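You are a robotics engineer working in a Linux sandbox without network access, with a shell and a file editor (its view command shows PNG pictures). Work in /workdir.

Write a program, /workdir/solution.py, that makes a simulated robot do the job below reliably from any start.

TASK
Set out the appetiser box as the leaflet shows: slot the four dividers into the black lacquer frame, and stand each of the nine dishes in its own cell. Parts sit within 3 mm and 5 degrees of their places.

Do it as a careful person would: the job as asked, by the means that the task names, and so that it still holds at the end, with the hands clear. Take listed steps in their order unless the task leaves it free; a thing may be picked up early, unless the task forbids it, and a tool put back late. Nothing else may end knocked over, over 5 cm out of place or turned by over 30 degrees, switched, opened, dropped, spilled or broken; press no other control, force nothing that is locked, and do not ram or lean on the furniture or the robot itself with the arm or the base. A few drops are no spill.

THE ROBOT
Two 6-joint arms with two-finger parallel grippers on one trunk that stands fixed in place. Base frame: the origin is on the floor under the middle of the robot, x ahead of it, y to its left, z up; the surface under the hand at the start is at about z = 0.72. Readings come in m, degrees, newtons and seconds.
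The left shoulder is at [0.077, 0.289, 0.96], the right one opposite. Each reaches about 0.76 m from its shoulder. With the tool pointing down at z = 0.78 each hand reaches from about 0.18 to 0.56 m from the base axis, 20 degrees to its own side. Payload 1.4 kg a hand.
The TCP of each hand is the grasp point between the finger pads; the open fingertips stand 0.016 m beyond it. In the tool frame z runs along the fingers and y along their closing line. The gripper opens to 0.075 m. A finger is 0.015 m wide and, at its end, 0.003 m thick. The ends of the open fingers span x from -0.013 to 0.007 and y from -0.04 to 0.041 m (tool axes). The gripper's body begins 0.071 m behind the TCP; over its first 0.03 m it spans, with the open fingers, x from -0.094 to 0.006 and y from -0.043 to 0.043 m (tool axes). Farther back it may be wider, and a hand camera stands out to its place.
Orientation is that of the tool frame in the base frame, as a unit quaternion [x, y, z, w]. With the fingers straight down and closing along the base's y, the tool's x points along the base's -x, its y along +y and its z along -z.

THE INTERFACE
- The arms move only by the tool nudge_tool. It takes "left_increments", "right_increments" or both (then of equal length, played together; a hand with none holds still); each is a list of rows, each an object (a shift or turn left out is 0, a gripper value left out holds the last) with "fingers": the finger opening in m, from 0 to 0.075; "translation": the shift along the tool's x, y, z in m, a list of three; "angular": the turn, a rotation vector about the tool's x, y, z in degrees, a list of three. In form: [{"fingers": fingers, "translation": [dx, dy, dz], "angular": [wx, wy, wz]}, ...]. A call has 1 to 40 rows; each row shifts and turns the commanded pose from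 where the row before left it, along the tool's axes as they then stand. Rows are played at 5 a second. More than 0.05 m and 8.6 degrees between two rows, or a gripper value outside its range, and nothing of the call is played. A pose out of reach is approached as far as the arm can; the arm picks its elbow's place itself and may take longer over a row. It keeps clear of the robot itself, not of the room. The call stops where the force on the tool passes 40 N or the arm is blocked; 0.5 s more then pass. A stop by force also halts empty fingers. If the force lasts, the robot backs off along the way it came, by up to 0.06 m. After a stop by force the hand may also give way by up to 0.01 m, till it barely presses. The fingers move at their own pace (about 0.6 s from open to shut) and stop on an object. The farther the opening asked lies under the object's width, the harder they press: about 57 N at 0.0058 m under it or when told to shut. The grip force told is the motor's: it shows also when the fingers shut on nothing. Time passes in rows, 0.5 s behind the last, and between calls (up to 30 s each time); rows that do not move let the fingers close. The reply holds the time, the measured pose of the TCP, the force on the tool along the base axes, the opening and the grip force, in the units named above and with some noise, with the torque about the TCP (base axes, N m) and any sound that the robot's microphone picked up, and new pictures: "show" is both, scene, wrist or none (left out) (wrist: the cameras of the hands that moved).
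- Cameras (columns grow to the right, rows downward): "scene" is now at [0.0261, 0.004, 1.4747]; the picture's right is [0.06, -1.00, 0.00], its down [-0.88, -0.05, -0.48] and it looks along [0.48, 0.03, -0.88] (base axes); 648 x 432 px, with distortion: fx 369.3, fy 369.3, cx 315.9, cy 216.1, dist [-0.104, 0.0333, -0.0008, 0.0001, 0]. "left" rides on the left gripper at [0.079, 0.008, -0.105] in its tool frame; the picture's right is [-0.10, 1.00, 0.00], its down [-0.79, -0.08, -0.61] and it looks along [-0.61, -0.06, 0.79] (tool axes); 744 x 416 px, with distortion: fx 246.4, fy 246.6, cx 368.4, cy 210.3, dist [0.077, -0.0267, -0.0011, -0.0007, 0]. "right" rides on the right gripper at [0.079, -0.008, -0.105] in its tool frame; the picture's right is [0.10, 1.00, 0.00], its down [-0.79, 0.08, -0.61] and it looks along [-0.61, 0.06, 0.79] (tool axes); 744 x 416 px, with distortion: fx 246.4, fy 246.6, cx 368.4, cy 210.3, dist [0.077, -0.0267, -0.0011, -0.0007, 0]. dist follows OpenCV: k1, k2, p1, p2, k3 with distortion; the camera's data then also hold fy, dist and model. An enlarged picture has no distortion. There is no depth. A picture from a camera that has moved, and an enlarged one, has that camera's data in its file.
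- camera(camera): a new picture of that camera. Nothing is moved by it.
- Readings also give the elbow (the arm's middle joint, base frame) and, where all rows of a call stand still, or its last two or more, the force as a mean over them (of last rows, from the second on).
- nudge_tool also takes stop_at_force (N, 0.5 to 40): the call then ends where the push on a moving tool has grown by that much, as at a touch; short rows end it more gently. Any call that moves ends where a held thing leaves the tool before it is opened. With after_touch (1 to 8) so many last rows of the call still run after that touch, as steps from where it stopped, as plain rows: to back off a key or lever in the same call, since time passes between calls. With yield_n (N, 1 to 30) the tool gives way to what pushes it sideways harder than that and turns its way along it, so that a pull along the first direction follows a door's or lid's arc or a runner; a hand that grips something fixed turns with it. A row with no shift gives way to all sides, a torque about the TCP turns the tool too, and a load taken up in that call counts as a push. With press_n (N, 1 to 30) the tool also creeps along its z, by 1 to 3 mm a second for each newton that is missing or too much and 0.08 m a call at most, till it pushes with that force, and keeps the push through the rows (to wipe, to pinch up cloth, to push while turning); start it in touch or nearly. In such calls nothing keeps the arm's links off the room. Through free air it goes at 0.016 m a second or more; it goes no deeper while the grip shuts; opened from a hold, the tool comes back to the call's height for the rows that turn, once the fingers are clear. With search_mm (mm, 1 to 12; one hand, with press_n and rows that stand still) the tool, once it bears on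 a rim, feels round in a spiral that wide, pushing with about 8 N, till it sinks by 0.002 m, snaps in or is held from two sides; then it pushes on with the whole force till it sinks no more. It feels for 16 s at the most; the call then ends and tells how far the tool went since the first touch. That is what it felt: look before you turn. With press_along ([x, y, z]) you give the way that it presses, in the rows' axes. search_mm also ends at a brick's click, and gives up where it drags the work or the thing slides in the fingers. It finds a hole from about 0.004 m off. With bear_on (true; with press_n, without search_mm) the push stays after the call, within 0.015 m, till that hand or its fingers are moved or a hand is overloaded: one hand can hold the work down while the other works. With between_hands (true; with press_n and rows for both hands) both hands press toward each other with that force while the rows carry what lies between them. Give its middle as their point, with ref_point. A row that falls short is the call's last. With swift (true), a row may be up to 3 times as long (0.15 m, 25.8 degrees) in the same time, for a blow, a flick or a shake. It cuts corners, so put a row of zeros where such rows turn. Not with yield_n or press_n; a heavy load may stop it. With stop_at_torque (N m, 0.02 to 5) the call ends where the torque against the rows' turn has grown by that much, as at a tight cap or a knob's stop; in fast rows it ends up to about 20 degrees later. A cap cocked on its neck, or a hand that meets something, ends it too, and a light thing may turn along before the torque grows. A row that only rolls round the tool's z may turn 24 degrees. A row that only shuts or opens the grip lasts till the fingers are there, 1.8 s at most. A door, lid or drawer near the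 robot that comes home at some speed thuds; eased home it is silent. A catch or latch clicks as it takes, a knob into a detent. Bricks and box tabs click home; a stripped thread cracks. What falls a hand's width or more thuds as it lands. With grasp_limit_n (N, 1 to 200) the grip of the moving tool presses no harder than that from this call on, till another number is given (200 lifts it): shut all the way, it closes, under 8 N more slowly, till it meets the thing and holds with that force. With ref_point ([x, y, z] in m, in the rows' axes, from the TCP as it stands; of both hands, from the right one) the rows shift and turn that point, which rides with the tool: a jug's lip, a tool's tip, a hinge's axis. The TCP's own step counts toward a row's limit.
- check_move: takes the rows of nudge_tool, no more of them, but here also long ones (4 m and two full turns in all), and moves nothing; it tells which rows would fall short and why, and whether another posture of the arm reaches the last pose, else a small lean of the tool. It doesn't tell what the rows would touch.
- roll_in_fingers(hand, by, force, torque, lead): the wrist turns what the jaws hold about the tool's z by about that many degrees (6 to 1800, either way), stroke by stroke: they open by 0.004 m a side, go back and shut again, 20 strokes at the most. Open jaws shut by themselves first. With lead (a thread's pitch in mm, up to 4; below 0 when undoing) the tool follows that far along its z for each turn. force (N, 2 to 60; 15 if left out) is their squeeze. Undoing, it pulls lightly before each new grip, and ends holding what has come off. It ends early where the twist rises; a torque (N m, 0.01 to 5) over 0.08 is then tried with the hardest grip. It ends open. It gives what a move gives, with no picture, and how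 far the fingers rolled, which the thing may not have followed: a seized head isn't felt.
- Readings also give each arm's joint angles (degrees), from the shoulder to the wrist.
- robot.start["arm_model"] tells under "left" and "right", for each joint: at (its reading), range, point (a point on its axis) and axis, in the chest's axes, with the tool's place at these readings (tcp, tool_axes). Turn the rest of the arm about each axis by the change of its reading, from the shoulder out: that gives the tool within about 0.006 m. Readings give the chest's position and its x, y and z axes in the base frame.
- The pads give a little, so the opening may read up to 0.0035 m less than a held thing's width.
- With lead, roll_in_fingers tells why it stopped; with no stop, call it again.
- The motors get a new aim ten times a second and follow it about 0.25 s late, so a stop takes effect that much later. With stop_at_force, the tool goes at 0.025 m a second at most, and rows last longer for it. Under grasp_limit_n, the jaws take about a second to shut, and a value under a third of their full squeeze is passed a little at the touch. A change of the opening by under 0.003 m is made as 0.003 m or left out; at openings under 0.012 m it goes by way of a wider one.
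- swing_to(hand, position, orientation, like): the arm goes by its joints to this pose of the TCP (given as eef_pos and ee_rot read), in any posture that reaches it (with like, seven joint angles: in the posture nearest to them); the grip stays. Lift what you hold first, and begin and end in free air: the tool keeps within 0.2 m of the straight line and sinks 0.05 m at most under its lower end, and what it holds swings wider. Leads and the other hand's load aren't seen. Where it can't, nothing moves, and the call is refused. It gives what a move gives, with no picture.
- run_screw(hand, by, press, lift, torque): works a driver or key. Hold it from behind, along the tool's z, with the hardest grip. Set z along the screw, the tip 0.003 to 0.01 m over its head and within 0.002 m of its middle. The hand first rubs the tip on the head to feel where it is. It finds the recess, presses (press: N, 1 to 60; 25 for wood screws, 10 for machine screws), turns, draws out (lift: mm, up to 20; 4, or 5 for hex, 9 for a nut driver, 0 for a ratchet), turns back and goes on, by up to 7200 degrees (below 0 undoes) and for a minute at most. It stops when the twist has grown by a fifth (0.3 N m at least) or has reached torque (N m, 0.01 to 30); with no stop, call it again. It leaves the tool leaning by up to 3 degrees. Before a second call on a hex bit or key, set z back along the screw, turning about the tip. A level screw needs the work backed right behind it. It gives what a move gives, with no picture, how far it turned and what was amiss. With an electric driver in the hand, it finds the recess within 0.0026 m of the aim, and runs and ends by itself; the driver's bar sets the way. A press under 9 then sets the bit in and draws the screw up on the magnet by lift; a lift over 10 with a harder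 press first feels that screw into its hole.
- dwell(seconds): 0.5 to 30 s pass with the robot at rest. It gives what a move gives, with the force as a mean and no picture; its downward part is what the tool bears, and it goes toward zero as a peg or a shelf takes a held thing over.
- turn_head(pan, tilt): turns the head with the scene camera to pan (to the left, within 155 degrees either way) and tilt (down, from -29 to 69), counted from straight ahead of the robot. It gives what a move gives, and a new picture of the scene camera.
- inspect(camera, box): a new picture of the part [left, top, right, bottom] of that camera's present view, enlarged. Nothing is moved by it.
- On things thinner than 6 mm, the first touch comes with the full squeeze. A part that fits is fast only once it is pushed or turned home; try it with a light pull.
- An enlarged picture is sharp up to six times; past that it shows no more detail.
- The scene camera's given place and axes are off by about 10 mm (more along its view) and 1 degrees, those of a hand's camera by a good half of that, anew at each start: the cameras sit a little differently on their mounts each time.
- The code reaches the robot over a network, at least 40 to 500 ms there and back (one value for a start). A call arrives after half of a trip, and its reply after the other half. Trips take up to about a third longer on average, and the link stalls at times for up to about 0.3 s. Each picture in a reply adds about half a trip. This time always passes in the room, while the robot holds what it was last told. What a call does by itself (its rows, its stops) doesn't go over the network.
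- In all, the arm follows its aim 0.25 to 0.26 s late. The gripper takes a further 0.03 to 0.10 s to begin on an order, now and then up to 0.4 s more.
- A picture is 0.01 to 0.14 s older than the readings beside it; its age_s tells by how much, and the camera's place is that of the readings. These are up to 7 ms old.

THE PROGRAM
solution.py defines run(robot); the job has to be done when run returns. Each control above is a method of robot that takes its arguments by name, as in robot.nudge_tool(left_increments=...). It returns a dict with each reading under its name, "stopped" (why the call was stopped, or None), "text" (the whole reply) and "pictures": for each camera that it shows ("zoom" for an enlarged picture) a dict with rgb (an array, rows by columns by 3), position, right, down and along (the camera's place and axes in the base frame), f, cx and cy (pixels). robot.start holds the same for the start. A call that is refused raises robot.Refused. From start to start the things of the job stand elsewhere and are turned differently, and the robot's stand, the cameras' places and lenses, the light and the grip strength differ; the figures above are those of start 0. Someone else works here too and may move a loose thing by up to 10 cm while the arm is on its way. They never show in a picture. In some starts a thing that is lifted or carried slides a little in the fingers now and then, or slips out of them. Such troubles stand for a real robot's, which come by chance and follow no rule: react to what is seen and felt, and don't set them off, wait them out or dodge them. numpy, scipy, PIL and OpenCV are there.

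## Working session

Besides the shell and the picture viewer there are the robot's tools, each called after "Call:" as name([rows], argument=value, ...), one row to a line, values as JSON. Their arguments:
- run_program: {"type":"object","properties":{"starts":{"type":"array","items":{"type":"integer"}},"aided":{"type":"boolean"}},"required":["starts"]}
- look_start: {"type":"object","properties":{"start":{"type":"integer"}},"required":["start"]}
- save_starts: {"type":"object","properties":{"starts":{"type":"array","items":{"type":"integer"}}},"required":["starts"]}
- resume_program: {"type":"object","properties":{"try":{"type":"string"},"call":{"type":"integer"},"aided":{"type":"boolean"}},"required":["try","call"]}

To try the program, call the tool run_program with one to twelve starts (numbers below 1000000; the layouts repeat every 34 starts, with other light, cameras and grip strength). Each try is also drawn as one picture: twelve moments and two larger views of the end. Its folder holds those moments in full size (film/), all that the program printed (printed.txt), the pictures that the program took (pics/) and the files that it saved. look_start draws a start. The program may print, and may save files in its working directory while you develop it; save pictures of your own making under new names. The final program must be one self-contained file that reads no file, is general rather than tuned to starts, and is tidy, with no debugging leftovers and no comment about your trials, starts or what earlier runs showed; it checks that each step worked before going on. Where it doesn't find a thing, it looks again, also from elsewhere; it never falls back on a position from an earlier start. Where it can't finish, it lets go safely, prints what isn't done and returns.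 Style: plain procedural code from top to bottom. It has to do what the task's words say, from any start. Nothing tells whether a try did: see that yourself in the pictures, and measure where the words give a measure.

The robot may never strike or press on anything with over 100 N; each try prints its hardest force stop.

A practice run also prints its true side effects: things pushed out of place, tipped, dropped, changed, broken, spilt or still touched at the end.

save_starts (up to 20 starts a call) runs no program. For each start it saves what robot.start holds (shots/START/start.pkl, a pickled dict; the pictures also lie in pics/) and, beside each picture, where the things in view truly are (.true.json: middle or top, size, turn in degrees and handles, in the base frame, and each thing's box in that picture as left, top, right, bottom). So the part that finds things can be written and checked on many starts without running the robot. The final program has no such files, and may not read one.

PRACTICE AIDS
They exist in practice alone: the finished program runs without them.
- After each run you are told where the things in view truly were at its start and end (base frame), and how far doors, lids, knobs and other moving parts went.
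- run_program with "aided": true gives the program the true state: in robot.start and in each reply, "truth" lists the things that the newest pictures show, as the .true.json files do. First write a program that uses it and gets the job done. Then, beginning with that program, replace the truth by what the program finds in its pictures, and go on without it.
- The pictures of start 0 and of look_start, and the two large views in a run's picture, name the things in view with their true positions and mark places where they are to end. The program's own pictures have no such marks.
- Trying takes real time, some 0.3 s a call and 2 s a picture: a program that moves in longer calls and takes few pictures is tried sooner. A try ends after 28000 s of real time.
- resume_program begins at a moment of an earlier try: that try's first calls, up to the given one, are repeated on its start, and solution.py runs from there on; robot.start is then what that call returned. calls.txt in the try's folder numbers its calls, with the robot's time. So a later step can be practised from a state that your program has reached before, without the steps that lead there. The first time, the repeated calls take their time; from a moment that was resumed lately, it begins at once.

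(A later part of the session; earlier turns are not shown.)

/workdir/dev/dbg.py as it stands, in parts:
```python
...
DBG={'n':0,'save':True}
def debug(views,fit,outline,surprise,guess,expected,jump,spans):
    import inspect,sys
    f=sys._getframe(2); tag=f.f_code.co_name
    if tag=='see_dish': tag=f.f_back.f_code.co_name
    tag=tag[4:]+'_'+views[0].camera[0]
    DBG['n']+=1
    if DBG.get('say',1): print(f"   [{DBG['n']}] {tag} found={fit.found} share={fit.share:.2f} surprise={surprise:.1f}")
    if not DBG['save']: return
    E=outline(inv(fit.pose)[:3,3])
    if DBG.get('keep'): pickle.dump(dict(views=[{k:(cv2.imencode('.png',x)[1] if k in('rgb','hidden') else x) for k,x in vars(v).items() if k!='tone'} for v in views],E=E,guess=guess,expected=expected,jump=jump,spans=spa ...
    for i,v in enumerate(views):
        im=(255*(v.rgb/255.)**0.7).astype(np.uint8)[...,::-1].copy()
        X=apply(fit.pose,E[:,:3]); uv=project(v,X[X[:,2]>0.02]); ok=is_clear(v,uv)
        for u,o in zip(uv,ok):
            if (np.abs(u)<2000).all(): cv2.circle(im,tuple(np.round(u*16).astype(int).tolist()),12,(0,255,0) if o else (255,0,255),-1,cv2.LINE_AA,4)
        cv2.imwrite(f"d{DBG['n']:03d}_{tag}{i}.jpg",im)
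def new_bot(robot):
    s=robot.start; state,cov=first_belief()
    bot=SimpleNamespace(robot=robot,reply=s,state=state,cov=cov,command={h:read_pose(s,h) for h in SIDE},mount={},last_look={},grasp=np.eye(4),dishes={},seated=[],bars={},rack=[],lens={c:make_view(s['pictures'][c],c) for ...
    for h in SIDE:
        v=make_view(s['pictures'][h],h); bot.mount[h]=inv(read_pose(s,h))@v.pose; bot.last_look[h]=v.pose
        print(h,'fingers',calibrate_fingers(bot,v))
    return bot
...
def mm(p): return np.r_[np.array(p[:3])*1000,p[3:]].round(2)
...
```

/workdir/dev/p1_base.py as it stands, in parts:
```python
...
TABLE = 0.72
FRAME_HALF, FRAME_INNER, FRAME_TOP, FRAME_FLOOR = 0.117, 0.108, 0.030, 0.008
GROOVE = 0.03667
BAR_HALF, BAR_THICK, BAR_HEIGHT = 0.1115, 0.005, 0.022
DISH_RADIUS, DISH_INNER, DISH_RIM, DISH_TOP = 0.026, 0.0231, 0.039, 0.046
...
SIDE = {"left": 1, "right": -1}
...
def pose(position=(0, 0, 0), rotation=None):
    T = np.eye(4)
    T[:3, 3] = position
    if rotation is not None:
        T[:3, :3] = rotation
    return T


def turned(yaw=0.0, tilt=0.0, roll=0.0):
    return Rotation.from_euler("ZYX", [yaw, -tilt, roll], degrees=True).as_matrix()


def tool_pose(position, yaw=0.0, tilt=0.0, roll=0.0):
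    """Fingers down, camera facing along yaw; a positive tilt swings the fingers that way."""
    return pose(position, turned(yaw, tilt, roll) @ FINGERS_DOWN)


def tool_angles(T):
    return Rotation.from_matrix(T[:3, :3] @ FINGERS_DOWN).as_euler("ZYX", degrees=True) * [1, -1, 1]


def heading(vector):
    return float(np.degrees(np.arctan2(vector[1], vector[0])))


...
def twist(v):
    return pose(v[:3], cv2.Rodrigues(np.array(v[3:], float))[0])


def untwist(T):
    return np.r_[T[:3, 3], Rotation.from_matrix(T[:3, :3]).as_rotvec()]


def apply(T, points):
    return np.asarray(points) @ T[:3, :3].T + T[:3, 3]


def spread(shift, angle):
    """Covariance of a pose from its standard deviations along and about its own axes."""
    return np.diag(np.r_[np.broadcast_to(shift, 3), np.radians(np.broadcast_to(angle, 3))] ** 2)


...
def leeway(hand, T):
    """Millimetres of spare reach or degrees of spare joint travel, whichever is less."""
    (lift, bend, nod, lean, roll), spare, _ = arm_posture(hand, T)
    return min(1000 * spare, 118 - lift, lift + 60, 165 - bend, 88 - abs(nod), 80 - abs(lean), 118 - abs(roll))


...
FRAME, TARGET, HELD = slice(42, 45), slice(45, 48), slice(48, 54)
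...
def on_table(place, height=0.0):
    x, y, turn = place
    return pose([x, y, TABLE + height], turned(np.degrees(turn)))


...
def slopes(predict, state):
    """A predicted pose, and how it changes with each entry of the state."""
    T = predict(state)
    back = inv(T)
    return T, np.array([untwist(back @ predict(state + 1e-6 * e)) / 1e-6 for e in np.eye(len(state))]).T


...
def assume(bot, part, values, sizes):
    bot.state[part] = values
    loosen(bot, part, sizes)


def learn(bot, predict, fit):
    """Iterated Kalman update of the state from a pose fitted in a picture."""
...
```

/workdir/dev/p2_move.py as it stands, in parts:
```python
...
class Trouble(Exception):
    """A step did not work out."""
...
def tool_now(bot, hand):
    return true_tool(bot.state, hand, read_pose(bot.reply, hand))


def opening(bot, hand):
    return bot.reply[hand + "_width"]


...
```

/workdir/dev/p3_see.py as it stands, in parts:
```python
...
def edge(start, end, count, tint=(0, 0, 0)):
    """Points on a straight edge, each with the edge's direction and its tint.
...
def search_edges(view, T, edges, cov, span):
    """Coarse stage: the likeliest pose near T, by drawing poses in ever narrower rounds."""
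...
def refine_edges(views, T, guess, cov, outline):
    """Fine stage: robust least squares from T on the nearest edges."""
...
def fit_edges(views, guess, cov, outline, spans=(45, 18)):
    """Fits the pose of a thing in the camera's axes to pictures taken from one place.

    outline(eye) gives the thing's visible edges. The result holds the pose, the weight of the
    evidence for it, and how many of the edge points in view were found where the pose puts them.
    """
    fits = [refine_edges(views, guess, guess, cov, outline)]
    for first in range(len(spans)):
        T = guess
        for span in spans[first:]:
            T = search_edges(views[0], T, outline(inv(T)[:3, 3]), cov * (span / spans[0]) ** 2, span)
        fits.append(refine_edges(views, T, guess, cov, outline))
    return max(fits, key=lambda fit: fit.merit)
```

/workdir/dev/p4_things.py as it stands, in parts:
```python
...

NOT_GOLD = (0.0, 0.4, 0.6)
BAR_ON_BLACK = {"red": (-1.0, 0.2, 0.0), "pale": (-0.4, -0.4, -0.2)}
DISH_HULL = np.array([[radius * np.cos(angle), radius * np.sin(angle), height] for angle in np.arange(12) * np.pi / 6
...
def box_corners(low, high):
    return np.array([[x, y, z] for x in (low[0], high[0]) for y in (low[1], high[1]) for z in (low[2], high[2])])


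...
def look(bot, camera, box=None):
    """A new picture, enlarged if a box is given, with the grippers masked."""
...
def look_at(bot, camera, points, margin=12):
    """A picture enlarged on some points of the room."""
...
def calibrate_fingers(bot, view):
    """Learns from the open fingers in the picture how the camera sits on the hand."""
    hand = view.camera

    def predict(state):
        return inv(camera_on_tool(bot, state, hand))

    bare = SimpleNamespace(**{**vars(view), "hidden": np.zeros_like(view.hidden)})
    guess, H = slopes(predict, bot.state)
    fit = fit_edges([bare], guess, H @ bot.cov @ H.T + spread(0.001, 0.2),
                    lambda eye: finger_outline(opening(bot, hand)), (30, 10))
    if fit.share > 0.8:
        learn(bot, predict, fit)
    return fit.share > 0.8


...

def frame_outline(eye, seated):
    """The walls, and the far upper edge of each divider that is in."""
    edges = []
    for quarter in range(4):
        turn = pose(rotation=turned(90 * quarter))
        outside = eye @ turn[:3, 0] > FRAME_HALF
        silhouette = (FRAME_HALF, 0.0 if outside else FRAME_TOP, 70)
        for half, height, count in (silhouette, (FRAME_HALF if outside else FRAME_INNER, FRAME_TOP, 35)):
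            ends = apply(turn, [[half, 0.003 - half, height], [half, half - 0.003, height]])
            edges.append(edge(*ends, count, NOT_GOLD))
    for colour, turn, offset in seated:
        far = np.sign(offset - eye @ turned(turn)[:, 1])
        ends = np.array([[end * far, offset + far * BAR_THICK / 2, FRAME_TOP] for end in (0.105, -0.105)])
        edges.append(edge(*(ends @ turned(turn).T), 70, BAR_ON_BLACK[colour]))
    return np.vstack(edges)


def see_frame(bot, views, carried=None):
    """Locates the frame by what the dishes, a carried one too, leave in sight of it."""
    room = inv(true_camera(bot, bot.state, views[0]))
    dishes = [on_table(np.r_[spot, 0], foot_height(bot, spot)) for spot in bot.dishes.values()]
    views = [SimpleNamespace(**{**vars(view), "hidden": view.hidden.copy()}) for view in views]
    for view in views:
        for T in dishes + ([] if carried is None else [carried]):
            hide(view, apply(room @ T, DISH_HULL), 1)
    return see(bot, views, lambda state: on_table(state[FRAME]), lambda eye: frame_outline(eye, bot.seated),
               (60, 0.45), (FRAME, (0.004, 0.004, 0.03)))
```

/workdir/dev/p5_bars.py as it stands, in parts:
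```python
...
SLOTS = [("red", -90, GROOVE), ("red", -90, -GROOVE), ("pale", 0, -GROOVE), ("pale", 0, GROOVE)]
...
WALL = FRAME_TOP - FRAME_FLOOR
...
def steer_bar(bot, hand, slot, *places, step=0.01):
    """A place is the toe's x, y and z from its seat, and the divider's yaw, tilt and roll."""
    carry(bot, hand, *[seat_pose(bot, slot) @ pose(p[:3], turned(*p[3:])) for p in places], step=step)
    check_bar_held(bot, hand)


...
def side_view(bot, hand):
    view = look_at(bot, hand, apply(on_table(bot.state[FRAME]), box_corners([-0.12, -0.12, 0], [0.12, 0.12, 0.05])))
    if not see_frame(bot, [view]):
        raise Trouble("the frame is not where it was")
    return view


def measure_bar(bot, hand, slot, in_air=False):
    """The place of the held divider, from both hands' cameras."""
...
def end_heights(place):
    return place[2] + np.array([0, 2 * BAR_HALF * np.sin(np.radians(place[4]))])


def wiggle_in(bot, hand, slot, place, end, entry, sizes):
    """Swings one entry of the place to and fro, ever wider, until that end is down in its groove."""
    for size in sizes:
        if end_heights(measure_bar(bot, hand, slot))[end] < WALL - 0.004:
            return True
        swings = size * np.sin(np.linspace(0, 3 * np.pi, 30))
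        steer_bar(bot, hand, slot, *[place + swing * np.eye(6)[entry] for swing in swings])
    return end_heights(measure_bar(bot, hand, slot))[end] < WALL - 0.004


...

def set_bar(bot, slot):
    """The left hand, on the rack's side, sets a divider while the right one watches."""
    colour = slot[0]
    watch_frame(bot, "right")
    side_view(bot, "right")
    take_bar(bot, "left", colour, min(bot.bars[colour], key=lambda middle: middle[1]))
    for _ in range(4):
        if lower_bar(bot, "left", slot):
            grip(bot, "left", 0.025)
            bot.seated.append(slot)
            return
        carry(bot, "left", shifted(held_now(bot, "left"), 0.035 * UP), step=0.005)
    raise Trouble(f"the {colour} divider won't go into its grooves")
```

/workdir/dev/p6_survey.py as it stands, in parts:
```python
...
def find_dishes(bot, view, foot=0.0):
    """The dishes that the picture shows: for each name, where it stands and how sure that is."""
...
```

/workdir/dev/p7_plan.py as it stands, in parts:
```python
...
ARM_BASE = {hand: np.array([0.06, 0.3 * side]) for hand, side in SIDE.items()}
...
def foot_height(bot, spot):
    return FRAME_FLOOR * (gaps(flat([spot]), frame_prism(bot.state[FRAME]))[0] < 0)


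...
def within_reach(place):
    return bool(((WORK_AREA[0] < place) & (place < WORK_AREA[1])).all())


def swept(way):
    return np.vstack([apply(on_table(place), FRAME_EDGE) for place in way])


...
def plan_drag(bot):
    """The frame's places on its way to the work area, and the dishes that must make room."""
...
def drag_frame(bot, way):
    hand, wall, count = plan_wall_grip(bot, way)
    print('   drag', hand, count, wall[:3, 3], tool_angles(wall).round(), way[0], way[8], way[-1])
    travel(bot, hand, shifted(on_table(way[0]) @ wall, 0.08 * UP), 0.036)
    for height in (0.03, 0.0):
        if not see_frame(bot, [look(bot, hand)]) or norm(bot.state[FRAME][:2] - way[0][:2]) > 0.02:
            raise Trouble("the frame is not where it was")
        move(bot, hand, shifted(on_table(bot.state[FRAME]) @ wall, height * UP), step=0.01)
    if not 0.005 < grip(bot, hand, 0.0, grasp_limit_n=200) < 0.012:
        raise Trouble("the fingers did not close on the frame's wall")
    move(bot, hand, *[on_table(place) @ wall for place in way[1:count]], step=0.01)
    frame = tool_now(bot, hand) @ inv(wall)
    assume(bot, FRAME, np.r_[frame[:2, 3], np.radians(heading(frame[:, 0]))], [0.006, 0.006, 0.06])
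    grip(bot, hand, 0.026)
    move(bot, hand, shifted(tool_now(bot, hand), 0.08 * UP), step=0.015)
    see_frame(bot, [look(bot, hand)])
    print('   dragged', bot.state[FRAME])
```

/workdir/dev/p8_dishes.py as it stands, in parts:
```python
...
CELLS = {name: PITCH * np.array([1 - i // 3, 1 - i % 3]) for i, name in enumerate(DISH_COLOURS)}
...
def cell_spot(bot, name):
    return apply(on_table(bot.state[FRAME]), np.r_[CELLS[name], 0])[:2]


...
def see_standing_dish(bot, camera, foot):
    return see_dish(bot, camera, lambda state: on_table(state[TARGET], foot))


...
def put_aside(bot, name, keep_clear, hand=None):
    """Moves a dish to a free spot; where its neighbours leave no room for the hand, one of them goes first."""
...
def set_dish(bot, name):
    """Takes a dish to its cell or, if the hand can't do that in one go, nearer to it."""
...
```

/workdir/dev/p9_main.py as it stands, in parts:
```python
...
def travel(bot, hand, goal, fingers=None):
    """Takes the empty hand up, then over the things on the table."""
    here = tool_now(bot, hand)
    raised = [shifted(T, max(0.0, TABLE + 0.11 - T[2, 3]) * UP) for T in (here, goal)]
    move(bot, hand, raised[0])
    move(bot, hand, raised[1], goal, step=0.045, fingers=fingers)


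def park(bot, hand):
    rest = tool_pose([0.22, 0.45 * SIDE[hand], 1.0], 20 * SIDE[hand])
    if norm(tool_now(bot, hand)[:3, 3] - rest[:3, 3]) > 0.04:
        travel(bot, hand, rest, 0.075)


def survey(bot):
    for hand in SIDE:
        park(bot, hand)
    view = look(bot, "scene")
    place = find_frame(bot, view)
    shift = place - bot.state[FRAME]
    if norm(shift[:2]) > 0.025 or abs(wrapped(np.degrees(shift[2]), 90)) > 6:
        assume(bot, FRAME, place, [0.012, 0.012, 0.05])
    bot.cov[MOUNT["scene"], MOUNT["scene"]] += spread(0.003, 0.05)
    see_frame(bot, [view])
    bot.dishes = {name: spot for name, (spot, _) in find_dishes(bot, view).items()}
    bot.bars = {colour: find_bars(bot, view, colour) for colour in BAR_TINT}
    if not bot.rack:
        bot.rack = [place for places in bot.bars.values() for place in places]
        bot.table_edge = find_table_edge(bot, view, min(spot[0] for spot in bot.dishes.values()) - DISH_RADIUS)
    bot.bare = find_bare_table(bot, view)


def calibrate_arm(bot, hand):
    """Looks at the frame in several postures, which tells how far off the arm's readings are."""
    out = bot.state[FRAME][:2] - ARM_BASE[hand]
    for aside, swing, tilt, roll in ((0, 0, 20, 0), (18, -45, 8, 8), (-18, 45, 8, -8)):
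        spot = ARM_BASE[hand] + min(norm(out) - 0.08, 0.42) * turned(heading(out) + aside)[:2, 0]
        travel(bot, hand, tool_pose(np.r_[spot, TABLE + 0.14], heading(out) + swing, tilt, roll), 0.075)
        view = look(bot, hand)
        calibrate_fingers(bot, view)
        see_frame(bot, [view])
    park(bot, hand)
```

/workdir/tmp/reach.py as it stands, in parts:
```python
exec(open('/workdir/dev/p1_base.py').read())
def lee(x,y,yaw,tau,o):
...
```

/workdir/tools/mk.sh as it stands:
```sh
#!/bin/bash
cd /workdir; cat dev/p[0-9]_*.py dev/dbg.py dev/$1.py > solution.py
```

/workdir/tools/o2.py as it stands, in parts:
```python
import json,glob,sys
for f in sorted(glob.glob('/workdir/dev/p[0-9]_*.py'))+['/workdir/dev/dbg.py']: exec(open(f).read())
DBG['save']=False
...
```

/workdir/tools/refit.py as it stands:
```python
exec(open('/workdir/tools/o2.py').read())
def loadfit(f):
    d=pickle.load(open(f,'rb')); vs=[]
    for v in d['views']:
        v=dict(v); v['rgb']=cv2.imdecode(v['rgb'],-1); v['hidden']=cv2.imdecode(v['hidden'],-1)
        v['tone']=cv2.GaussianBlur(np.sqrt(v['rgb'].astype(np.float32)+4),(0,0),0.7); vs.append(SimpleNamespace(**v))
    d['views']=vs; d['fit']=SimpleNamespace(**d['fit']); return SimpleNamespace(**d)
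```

View /workdir/tmp/a.png

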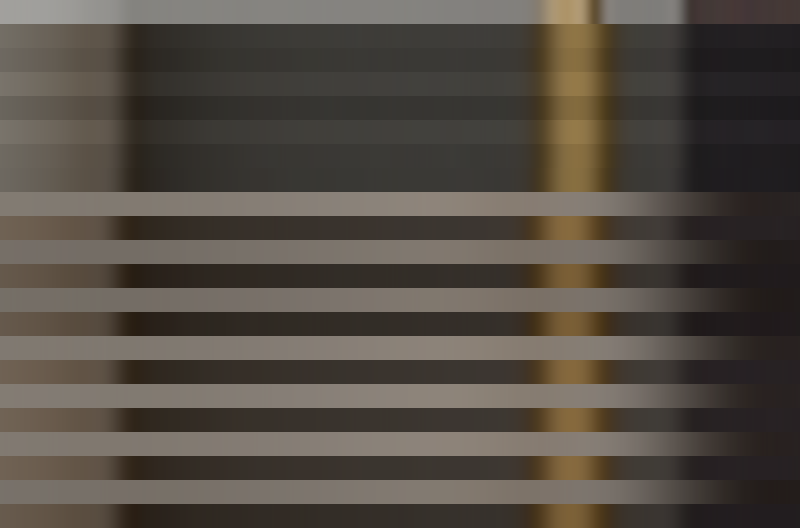

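```bash
cd /workdir && python3 - <<'EOF'
p='/workdir/dev/p4_things.py'; s=open(p).read()
a=s.index('def frame_outline'); b=s.index('    for colour, turn, offset in seated:')
s=s[:a]+'''def frame_outline(eye, seated):
    """The walls with their gold line, and the far upper edge of each divider that is in.

    Seen at a grazing angle a wall mirrors the table, and only its upper edge shows.
    """
    edges = []
    for quarter in range(4):
        turn = turned(90 * quarter)
        beyond = eye @ turn[:, 0] - FRAME_HALF
        if beyond > 0.33 * eye[2]:
            lines = [(FRAME_HALF, FRAME_TOP, 30, 1, NOT_GOLD), (FRAME_HALF, FRAME_FOOT, 60, 1, NOT_GOLD),
                     (FRAME_HALF, GOLD_LINE[1], 30, 1, GOLD), (FRAME_HALF, GOLD_LINE[0], 30, -1, GOLD)]
        else:
            lines = [(FRAME_HALF, FRAME_TOP, 70, 1, NOT_GOLD)] + [(FRAME_INNER, FRAME_TOP, 20, 1, NOT_GOLD)] * int(beyond < 0)
        for half, height, count, way, tint in lines:
            ends = np.array([[half, end * way * (half - 0.003), height] for end in (-1, 1)])
            edges.append(edge(*(ends @ turn.T), count, tint))
'''+s[b:]
s=s.replace("NOT_GOLD = (0.0, 0.4, 0.6)\n","GOLD, NOT_GOLD = (1.0, 0.3, -1.3), (0.0, 0.4, 0.6)\n")
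open(p,'w').write(s)
p='/workdir/dev/p1_base.py'; s=open(p).read()
s=s.replace("GROOVE = 0.03667\n","FRAME_FOOT, GOLD_LINE, GROOVE = 0.0017, (0.0233, 0.0259), 0.03667\n")
open(p,'w').write(s)
EOF
cat > tmp/t1.py <<'EOF'
exec(open('/workdir/tools/refit.py').read())
from multiprocessing import Pool
fs=sorted(glob.glob('/workdir/runs/019_start*/f00[1-7]_frame*.pkl'))+sorted(glob.glob('/workdir/runs/019_start42/f0[2-5]*_frame*.pkl'))[::3]
def job(f):
    cv2.setNumThreads(1)
    d=loadfit(f); out=lambda e:frame_outline(e,[])
    fit=fit_edges(d.views,d.guess,2*d.expected,out,d.spans)
    e=(inv(fit.pose)-inv(d.fit.pose))[:3,3]*1000
    miss=untwist(inv(d.guess)@fit.pose); sur=np.sqrt(miss@inv(d.expected+inv(fit.weight+inv(spread(1.0,90))))@miss)
    rng=np.random.default_rng(1); fo=[]
    for k in range(6):
        g=fit.pose@twist(rng.multivariate_normal(np.zeros(6),d.expected*1.5))
        fo.append(fit_edges(d.views,g,2*d.expected,out,d.spans).found)
    return f"{f[-28:]} {d.fit.share:.2f} -> {fit.found} {fit.share:.2f} {e.round(1)} {sur:.1f} {fo}"
with Pool(8) as p: print('\n'.join(p.map(job,fs)))
EOF
nproc; time OMP_NUM_THREADS=1 python3 tmp/t1.py
```

```text
2
019_start34/f001_frame_s.pkl 0.81 -> 283 0.71 [ 1.4  5.4 -6.7] 0.8 [285, 282, 282, 281, 281, 282]
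019_start34/f002_frame_l.pkl 0.83 -> 232 0.89 [-0.2  0.1 -0.4] 1.9 [232, 231, 228, 198, 6, 82]
019_start34/f003_frame_l.pkl 0.59 -> 129 0.70 [  0.7  -4.1 -12.4] 1.4 [129, 129, 125, 129, 126, 125]
019_start34/f004_frame_l.pkl 0.79 -> 167 0.72 [ 2.  -0.7 -1.7] 3.1 [167, 165, 167, 169, 167, 166]
019_start34/f005_frame_r.pkl 0.53 -> 203 0.72 [ 7.3 -1.2 -0.1] 0.9 [209, 206, 203, 204, 37, 211]
019_start34/f006_frame_r.pkl 0.67 -> 185 0.74 [ 3.  -4.7 -5.3] 2.7 [189, 187, 187, 189, 160, 187]
019_start34/f007_frame_r.pkl 0.63 -> 222 0.67 [ 2.1  3.8 -4.1] 1.9 [231, 227, 227, 226, 226, 217]
019_start42/f001_frame_s.pkl 0.78 -> 306 0.73 [ 7.  -1.6 -4.7] 0.8 [299, 315, 313, 308, 298, 314]
019_start42/f002_frame_l.pkl 0.75 -> 203 0.79 [ 11.5  -6.4 -18.1] 1.9 [207, 192, 194, 138, 23, 98]
019_start42/f003_frame_l.pkl 0.82 -> 176 0.71 [ 2.7  2.4 -8.2] 1.6 [176, 176, 177, 175, 177, 183]
019_start42/f004_frame_l.pkl 0.96 -> 112 0.72 [-4.8 -0.9 -0.9] 1.5 [110, 108, 107, 107, 105, 109]
019_start42/f005_frame_r.pkl 0.67 -> 244 0.78 [ 4.   2.8 -7.2] 3.0 [241, 243, 245, 241, 31, 85]
019_start42/f006_frame_r.pkl 0.74 -> 130 0.82 [ 2.3 -0.9 -1.9] 1.1 [120, 126, 128, 119, 128, 127]
019_start42/f007_frame_r.pkl 0.68 -> 137 0.79 [ 0.6  0.4 -1.9] 2.3 [135, 139, 134, 132, 132, 133]
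019_start53/f001_frame_s.pkl 0.80 -> 301 0.75 [ 0.1 -0.9 -2.7] 1.0 [303, 302, 302, 302, 302, 302]
019_start53/f002_frame_l.pkl 0.84 -> 224 0.84 [-0.2  0.3 -0.1] 1.1 [224, 224, 222, 203, 50, 156]
019_start53/f003_frame_l.pkl 0.87 -> 206 0.91 [-0.3  0.  -0.9] 0.4 [208, 205, 203, 208, 205, 203]
019_start53/f004_frame_l.pkl 0.95 -> 221 0.97 [-0.1  0.  -2. ] 1.2 [221, 221, 222, 221, 221, 221]
019_start53/f005_frame_r.pkl 0.61 -> 233 0.77 [-1.4  6.1 -3.1] 1.0 [234, 232, 232, 231, 15, 45]
019_start53/f006_frame_r.pkl 0.90 -> 118 0.84 [-0.6  2.2 -6.6] 0.7 [120, 122, 122, 123, 119, 120]
019_start53/f007_frame_r.pkl 0.68 -> 95 0.66 [-0.   0.6 -1. ] 0.8 [101, 92, 92, 94, 87, 74]
019_start59/f001_frame_s.pkl 0.81 -> 305 0.73 [ 3.  -1.6 -3.7] 2.4 [306, 316, 317, 314, 305, 316]
019_start59/f002_frame_l.pkl 0.63 -> 261 0.79 [ 4.6  0.8 -1.4] 0.7 [261, 260, 260, 259, 19, 91]
019_start59/f003_frame_l.pkl 0.84 -> 115 0.83 [-2.7  2.1 -0.1] 1.5 [116, 117, 117, 117, 117, 114]
019_start59/f004_frame_l.pkl 0.70 -> 65 0.66 [-0.8  0.2 -0.5] 0.6 [68, 65, 66, 62, 64, 64]
019_start59/f005_frame_r.pkl 0.72 -> 182 0.73 [  4.5  41.7 -18.6] 1.0 [187, 182, 182, 187, 27, 61]
019_start59/f006_frame_r.pkl 0.46 -> 87 0.56 [-13.5 -17.8  -1. ] 1.9 [84, 87, 92, 84, 94, 88]
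019_start59/f007_frame_r.pkl 0.62 -> 100 0.48 [ 19.4  -3.8 -17. ] 3.4 [117, 117, 109, 120, 113, 121]
019_start42/f020_frame_s.pkl 0.78 -> 300 0.71 [1.7 0.4 0.6] 2.0 [298, 294, 300, 295, 300, 300]
019_start42/f025_frame_r.pkl 0.75 -> 366 0.92 [ 0.4  0.  -0.5] 1.2 [367, 367, 367, 366, 368, 367]
019_start42/f032_frame_l.pkl 0.74 -> 247 0.79 [ 0.2  0.1 -0.2] 0.9 [251, 249, 248, 250, 250, 254]
019_start42/f037_frame_r.pkl 0.76 -> 361 0.93 [ 0.3  0.6 -0.7] 0.9 [362, 363, 362, 361, 363, 363]
019_start42/f043_frame_l.pkl 0.68 -> 232 0.71 [ 1.4  0.7 -0.8] 2.4 [234, 232, 235, 232, 231, 180]
019_start42/f047_frame_r.pkl 0.73 -> 352 0.91 [ 0.3  0.5 -0.6] 0.9 [352, 352, 353, 352, 350, 355]
019_start42/f052_frame_l.pkl 0.69 -> 138 0.69 [ 0.   0.1 -0. ] 0.5 [141, 140, 140, 140, 136, 148]
019_start42/f056_frame_r.pkl 0.73 -> 336 0.92 [ 0.3  0.5 -0.7] 0.8 [337, 335, 335, 335, 336, 335]
real	0m13.541s
user	0m24.989s
sys	0m1.322s
```

```bash
cd /workdir && python3 - <<'EOF'
p='/workdir/dev/p3_see.py'; s=open(p).read()
a=s.index("    fits = [refine_edges(views, guess, guess, cov, outline)]")
s=s[:a]+'''    def search(T, first):
        for span in spans[first:]:
            T = search_edges(views[0], T, outline(inv(T)[:3, 3]), cov * (span / spans[0]) ** 2, span)
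        return refine_edges(views, T, guess, cov, outline)

    fits = [search(guess, first) for first in range(len(spans) + 1)]
    if max(fits, key=lambda fit: fit.merit).share < 0.65:
        draws = np.random.default_rng(0).multivariate_normal(np.zeros(6), cov / 2, 6, check_valid="ignore")
        fits += [search(guess @ twist(draw), 0) for draw in np.r_[draws, -draws]]
    return max(fits, key=lambda fit: fit.merit)


'''
open(p,'w').write(s)

p='/workdir/dev/p4_things.py'; s=open(p).read()
a=s.index("    guess, H = slopes(predict, bot.state)\n    expected"); b=s.index('def frame_outline')
s=s[:a]+'''    def surprise(cov):
        miss = untwist(inv(guess) @ fit.pose)
        return np.sqrt(miss @ inv(cov + inv(fit.weight + inv(spread(1.0, 90)))) @ miss)

    guess, H = slopes(predict, bot.state)
    expected, jump = H @ bot.cov @ H.T + spread(0.0003, 0.1), np.zeros_like(bot.cov)
    fit = fit_edges(views, guess, 2 * expected, outline, spans)
    if slack is not None:
        jump[slack[0], slack[0]] = np.diag(np.square(slack[1]))
        wide = fit_edges(views, guess, 2 * expected + H @ jump @ H.T, outline, spans)
        fit = wide if wide.found > 1.15 * fit.found else fit
    debug(views, fit, outline, (surprise(expected), surprise(expected + H @ jump @ H.T)), guess, expected, H @ jump @ H.T, spans)
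    if fit.found < least[0] or fit.share < least[1] or surprise(expected + H @ jump @ H.T) > 6.5:
        return False
    if surprise(expected) > 4.0:
        bot.cov += jump
    learn(bot, predict, fit)
    return True


'''+s[b:]
s=s.replace("(60, 0.45), (FRAME, (0.004, 0.004, 0.03)))","(60, 0.5), (FRAME, (0.004, 0.004, 0.03)))")
open(p,'w').write(s)

p='/workdir/dev/dbg.py'; s=open(p).read()
s=s.replace("surprise={surprise:.1f}","surprise={surprise[0]:.1f}/{surprise[1]:.1f}")
open(p,'w').write(s)

p='/workdir/dev/p5_bars.py'; s=open(p).read()
a=s.index("def wiggle_in"); b=s.index("def set_bar")
s=s[:a]+'''def feel_in(bot, hand, slot, start, end, entry, size):
    """Eases the divider from one place to another while one entry of the place swings to and fro."""
    places = np.linspace(start, end, 38)
    places[:, entry] += size * np.sin(np.linspace(0, 4 * np.pi, len(places)))
    steer_bar(bot, hand, slot, *places)
    return measure_bar(bot, hand, slot)


def lower_bar(bot, hand, slot):
    """The toe sideways into its groove, the other end down into its own, then home; tells whether it sits."""
    inside = np.array([0.010, 0, WALL - 0.008, 0, 10, 0])
    steer_bar(bot, hand, slot, inside + [0, 0, 0.05, 0, 0, 0], inside + [0, 0, 0.02, 0, 0, 0], step=0.03)
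    measure_bar(bot, hand, slot, True)
    steer_bar(bot, hand, slot, inside, step=0.004)
    place = measure_bar(bot, hand, slot)
    for size in (0.003, 0.004, 0.005):
        start = np.r_[min(place[0], 0.006), inside[1:]]
        place = feel_in(bot, hand, slot, start, np.r_[-0.001, inside[1:]], 1, size)
        if place[0] < 0.0028:
            break
    else:
        return False
    level = np.array([-0.003, 0, WALL - 0.009, 0, 0, 0])
    steer_bar(bot, hand, slot, np.r_[-0.001, level[1:4], 6, 0], step=0.002)
    for size, tilt in ((1.2, 4.0), (1.7, 2.0), (2.2, 2.0)):
        place = feel_in(bot, hand, slot, np.r_[-0.001, level[1:4], tilt, 0], level, 3, size)
        if end_heights(place).max() < WALL - 0.004:
            break
    else:
        return False
    for push in (0.003, 0.006):
        steer_bar(bot, hand, slot, np.array([0, 0, -push, 0, -100 * push, 0]), step=0.003)
        if end_heights(measure_bar(bot, hand, slot)).max() < 0.004:
            return True
    return False


'''+s[b:]
open(p,'w').write(s)

p='/workdir/dev/p9_main.py'; s=open(p).read()
a=s.index("def calibrate_arm")
s=s[:a]+'''def calibration_poses(hand, centre):
    out = centre - ARM_BASE[hand]
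    for aside, short, height, steep, roll in ((0, 0.15, 0.21, 0, 0), (15, 0.07, 0.15, 10, 8), (-15, 0.07, 0.15, 10, -8)):
        spot = ARM_BASE[hand] + min(norm(out) - short, 0.47) * turned(heading(out) + aside)[:2, 0]
        tilt = 60 - steep - heading([norm(centre - spot) + 0.24, height + 0.05])
        yield tool_pose(np.r_[spot, TABLE + height], heading(centre - spot), tilt, roll)


def calibrate_arm(bot, hand):
    """Looks at the frame from several sides, which tells how far off the arm's readings are."""
    seen = 0
    for T in calibration_poses(hand, bot.state[FRAME][:2]):
        travel(bot, hand, T, 0.075)
        view = look(bot, hand)
        calibrate_fingers(bot, view)
        seen += see_frame(bot, [view, look_at(bot, hand, frame_corners(bot), 25)])
    park(bot, hand)
    if seen < 2:
        raise Trouble(f"the {hand} hand's camera does not find the frame")
'''
open(p,'w').write(s)

p='/workdir/dev/p4_things.py'; s=open(p).read()
s=s.replace('''def see_frame(''','''def frame_corners(bot):
    return apply(on_table(bot.state[FRAME]), box_corners([-0.12, -0.12, 0], [0.12, 0.12, 0.05]))


def see_frame(''')
open(p,'w').write(s)
p='/workdir/dev/p5_bars.py'; s=open(p).read()
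s=s.replace("apply(on_table(bot.state[FRAME]), box_corners([-0.12, -0.12, 0], [0.12, 0.12, 0.05]))","frame_corners(bot)")
open(p,'w').write(s)

p='/workdir/dev/p7_plan.py'; s=open(p).read()
s=s.replace('''    frame = tool_now(bot, hand) @ inv(wall)
''','''    end = on_table(way[count - 1]) @ wall
    print('   lag', mm((end - tool_now(bot, hand))[:3, 3]), bot.reply[hand + '_ft_force'])
    frame = tool_now(bot, hand) @ inv(wall)
''')
open(p,'w').write(s)
EOF
cat > tmp/t3.py <<'EOF'
exec(open('/workdir/tools/o2.py').read())
for c in [(0.36,0.02),(0.45,-0.03),(0.43,0.11),(0.62,0.12),(0.67,-0.02),(0.53,-0.09),(0.52,0.15)]:
    for h in SIDE:
        print(c,h,[(round(leeway(h,T)),tool_angles(T).round()[:2].tolist(),apply(T,[0.09,0,-0.11]).round(2).tolist()) for T in calibration_poses(h,np.array(c))])
EOF
python3 tmp/t3.py; OMP_NUM_THREADS=1 python3 tmp/t1.py | grep -E "f00[25]"
```

```text
(0.36, 0.02) left [(34, [-43.0, 26.0], [0.16, 0.21, 0.99]), (45, [-90.0, 21.0], [0.35, 0.26, 0.94]), (45, [4.0, 21.0], [0.12, 0.02, 0.94])]
(0.36, 0.02) right [(39, [47.0, 26.0], [0.17, -0.18, 0.99]), (52, [-2.0, 21.0], [0.11, 0.01, 0.94]), (52, [96.0, 21.0], [0.37, -0.23, 0.94])]
(0.45, -0.03) left [(51, [-40.0, 26.0], [0.24, 0.15, 0.99]), (46, [-94.0, 22.0], [0.45, 0.24, 0.94]), (46, [13.0, 22.0], [0.19, -0.08, 0.94])]
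(0.45, -0.03) right [(46, [35.0, 26.0], [0.22, -0.19, 0.99]), (50, [-17.0, 22.0], [0.2, 0.03, 0.94]), (50, [86.0, 22.0], [0.42, -0.29, 0.94])]
(0.43, 0.11) left [(35, [-27.0, 26.0], [0.18, 0.24, 0.99]), (46, [-75.0, 21.0], [0.35, 0.34, 0.94]), (46, [20.0, 21.0], [0.2, 0.04, 0.94])]
(0.43, 0.11) right [(50, [48.0, 26.0], [0.24, -0.1, 0.99]), (44, [-3.0, 23.0], [0.15, 0.11, 0.93]), (44, [99.0, 23.0], [0.46, -0.17, 0.93])]
(0.62, 0.12) left [(47, [-18.0, 26.0], [0.35, 0.21, 0.99]), (49, [-60.0, 25.0], [0.45, 0.38, 0.93]), (49, [24.0, 25.0], [0.33, 0.01, 0.93])]
(0.62, 0.12) right [(52, [37.0, 31.0], [0.33, -0.1, 0.98]), (59, [11.0, 29.0], [0.22, 0.03, 0.92]), (59, [63.0, 29.0], [0.42, -0.24, 0.92])]
(0.67, -0.02) left [(51, [-28.0, 30.0], [0.36, 0.14, 0.98]), (58, [-55.0, 28.0], [0.43, 0.3, 0.92]), (58, [-0.0, 28.0], [0.27, -0.0, 0.92])]
(0.67, -0.02) right [(49, [25.0, 29.0], [0.37, -0.16, 0.98]), (57, [-5.0, 28.0], [0.29, -0.0, 0.92]), (57, [54.0, 28.0], [0.43, -0.32, 0.92])]
(0.53, -0.09) left [(45, [-40.0, 26.0], [0.31, 0.09, 0.99]), (51, [-77.0, 25.0], [0.44, 0.23, 0.93]), (51, [-2.0, 25.0], [0.2, -0.06, 0.93])]
(0.53, -0.09) right [(51, [24.0, 26.0], [0.27, -0.2, 0.99]), (45, [-29.0, 22.0], [0.29, 0.03, 0.94]), (45, [78.0, 22.0], [0.46, -0.35, 0.94])]
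(0.52, 0.15) left [(48, [-18.0, 26.0], [0.25, 0.24, 0.99]), (49, [-70.0, 22.0], [0.42, 0.39, 0.94]), (49, [34.0, 22.0], [0.3, 0.02, 0.94])]
(0.52, 0.15) right [(46, [44.0, 28.0], [0.3, -0.06, 0.99]), (54, [12.0, 27.0], [0.18, 0.06, 0.93]), (54, [77.0, 27.0], [0.43, -0.19, 0.93])]
019_start34/f002_frame_l.pkl 0.83 -> 232 0.89 [-0.2  0.1 -0.4] 1.9 [232, 231, 228, 232, 228, 228]
019_start34/f005_frame_r.pkl 0.53 -> 203 0.72 [ 7.3 -1.2 -0.1] 0.9 [209, 206, 203, 204, 202, 211]
019_start42/f002_frame_l.pkl 0.75 -> 203 0.79 [ 11.5  -6.4 -18.1] 1.9 [207, 192, 194, 193, 150, 197]
019_start42/f005_frame_r.pkl 0.67 -> 244 0.78 [ 4.   2.8 -7.2] 3.0 [241, 243, 245, 241, 242, 243]
019_start53/f002_frame_l.pkl 0.84 -> 224 0.84 [-0.2  0.3 -0.1] 1.1 [224, 224, 222, 203, 226, 223]
019_start53/f005_frame_r.pkl 0.61 -> 233 0.77 [-1.4  6.1 -3.1] 1.0 [234, 232, 232, 231, 232, 232]
019_start59/f002_frame_l.pkl 0.63 -> 261 0.79 [ 4.6  0.8 -1.4] 0.7 [261, 260, 260, 259, 260, 259]
019_start59/f005_frame_r.pkl 0.72 -> 182 0.73 [  4.5  41.7 -18.6] 1.0 [187, 182, 182, 187, 186, 182]
```

```bash
cd /workdir && python3 - <<'EOF'
p='/workdir/dev/p9_main.py'; s=open(p).read()
a=s.index("def calibration_poses"); b=s.index("def calibrate_arm")
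s=s[:a]+'''def calibration_poses(hand, centre):
    out, side = centre - ARM_BASE[hand], SIDE[hand]
    for aside, swing, short, height, lean in ((0, 0, 0.15, 0.21, 60), (15, -45, 0.07, 0.15, 50), (-4, 35, 0.07, 0.15, 50)):
        spot = ARM_BASE[hand] + min(norm(out) - short, 0.47) * turned(heading(out) + aside * side)[:2, 0]
        tilt = lean - heading([norm(centre - spot) + 0.24, height + 0.05])
        yield tool_pose(np.r_[spot, TABLE + height], heading(out) + swing * side, tilt, -swing * side / 5)


'''+s[b:]
s=s.replace('''    see_frame(bot, [view])
    bot.dishes = {name: spot for name, (spot, _) in find_dishes(bot, view).items()}
''','''    see_frame(bot, [view, look_at(bot, "scene", frame_corners(bot))])
    bot.dishes = {name: spot for name, (spot, _) in find_dishes(bot, view).items()}
    bot.dishes.update({name: spot for name, (spot, _) in find_dishes(bot, view, FRAME_FLOOR).items() if foot_height(bot, spot)})
''')
s+='''

def dish_miss(bot, name):
    """How far a dish stands from the middle of its cell, as the head sees it."""
    if name not in bot.dishes or norm(bot.dishes[name] - cell_spot(bot, name)) > 0.02:
        return np.inf
    assume(bot, TARGET, np.r_[bot.dishes[name], 0], [0.003, 0.003, 0.001])
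    if not see_standing_dish(bot, "scene", FRAME_FLOOR):
        return np.inf
    print('   HEAD', mm(np.r_[(bot.state[TARGET][:2] - cell_spot(bot, name)) @ on_table(bot.state[FRAME])[:2, :2], 0]))
    return norm(bot.state[TARGET][:2] - cell_spot(bot, name))
'''
open(p,'w').write(s)
EOF
cat > dev/e9.py <<'EOF'
def run(robot):
    DBG['save']=True; DBG['say']=1; DBG['keep']=True
    bot=new_bot(robot)
    robot.turn_head(pan=0,tilt=58)
    survey(bot)
    for h in SIDE: calibrate_arm(bot,h)
    done=[]; fails=0; last=None; log=[]
    while fails<5:
        try:
            survey(bot)
            if last:
                m=dish_miss(bot,last); print('   TRUE',*true_miss(bot,last)); log.append(round(m*1000,1))
                if m<0.01: done.append(last)
                last=None
            if not bot.seated and not within_reach(bot.state[FRAME]):
                way,blocking=plan_drag(bot); print('== frame',bot.state[FRAME],blocking)
                if blocking: put_aside(bot,blocking[0],swept(way))
                else: drag_frame(bot,way)
            elif len(bot.seated)<4:
                print('== bar',SLOTS[len(bot.seated)],bot.state[FRAME]); set_bar(bot,SLOTS[len(bot.seated)])
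            else:
                todo=[n for n in CELLS if n not in done]
                if not todo: break
                name=todo[0]; print('==',name,len(bot.dishes),bot.state[FRAME])
                if name not in bot.dishes: raise Trouble('not seen')
                set_dish(bot,name)
                if name in bot.dishes and norm(bot.dishes[name]-cell_spot(bot,name))<0.02: last=name
        except Trouble as e:
            fails+=1; print('TROUBLE',e); log.append(str(e))
            if any(0.001<opening(bot,h)<0.06 and bot.reply[h+'_finger_force']>5 for h in SIDE): break
    print(' '*1500); print(len(bot.seated),log)
EOF
python3 tmp/t3.py | head -4; tools/mk.sh e9; python3 -c "import solution"
```

```text
(0.36, 0.02) left [(34, [-43.0, 26.0], [0.16, 0.21, 0.99]), (43, [-88.0, 21.0], [0.34, 0.26, 0.94]), (47, [-8.0, 18.0], [0.18, 0.08, 0.95])]
(0.36, 0.02) right [(39, [47.0, 26.0], [0.17, -0.18, 0.99]), (50, [92.0, 21.0], [0.36, -0.23, 0.94]), (54, [12.0, 18.0], [0.18, -0.05, 0.95])]
(0.45, -0.03) left [(51, [-40.0, 26.0], [0.24, 0.15, 0.99]), (51, [-85.0, 22.0], [0.43, 0.23, 0.94]), (47, [-5.0, 18.0], [0.26, 0.02, 0.95])]
(0.45, -0.03) right [(46, [35.0, 26.0], [0.22, -0.19, 0.99]), (54, [80.0, 22.0], [0.4, -0.28, 0.94]), (51, [-0.0, 18.0], [0.26, -0.06, 0.95])]
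```

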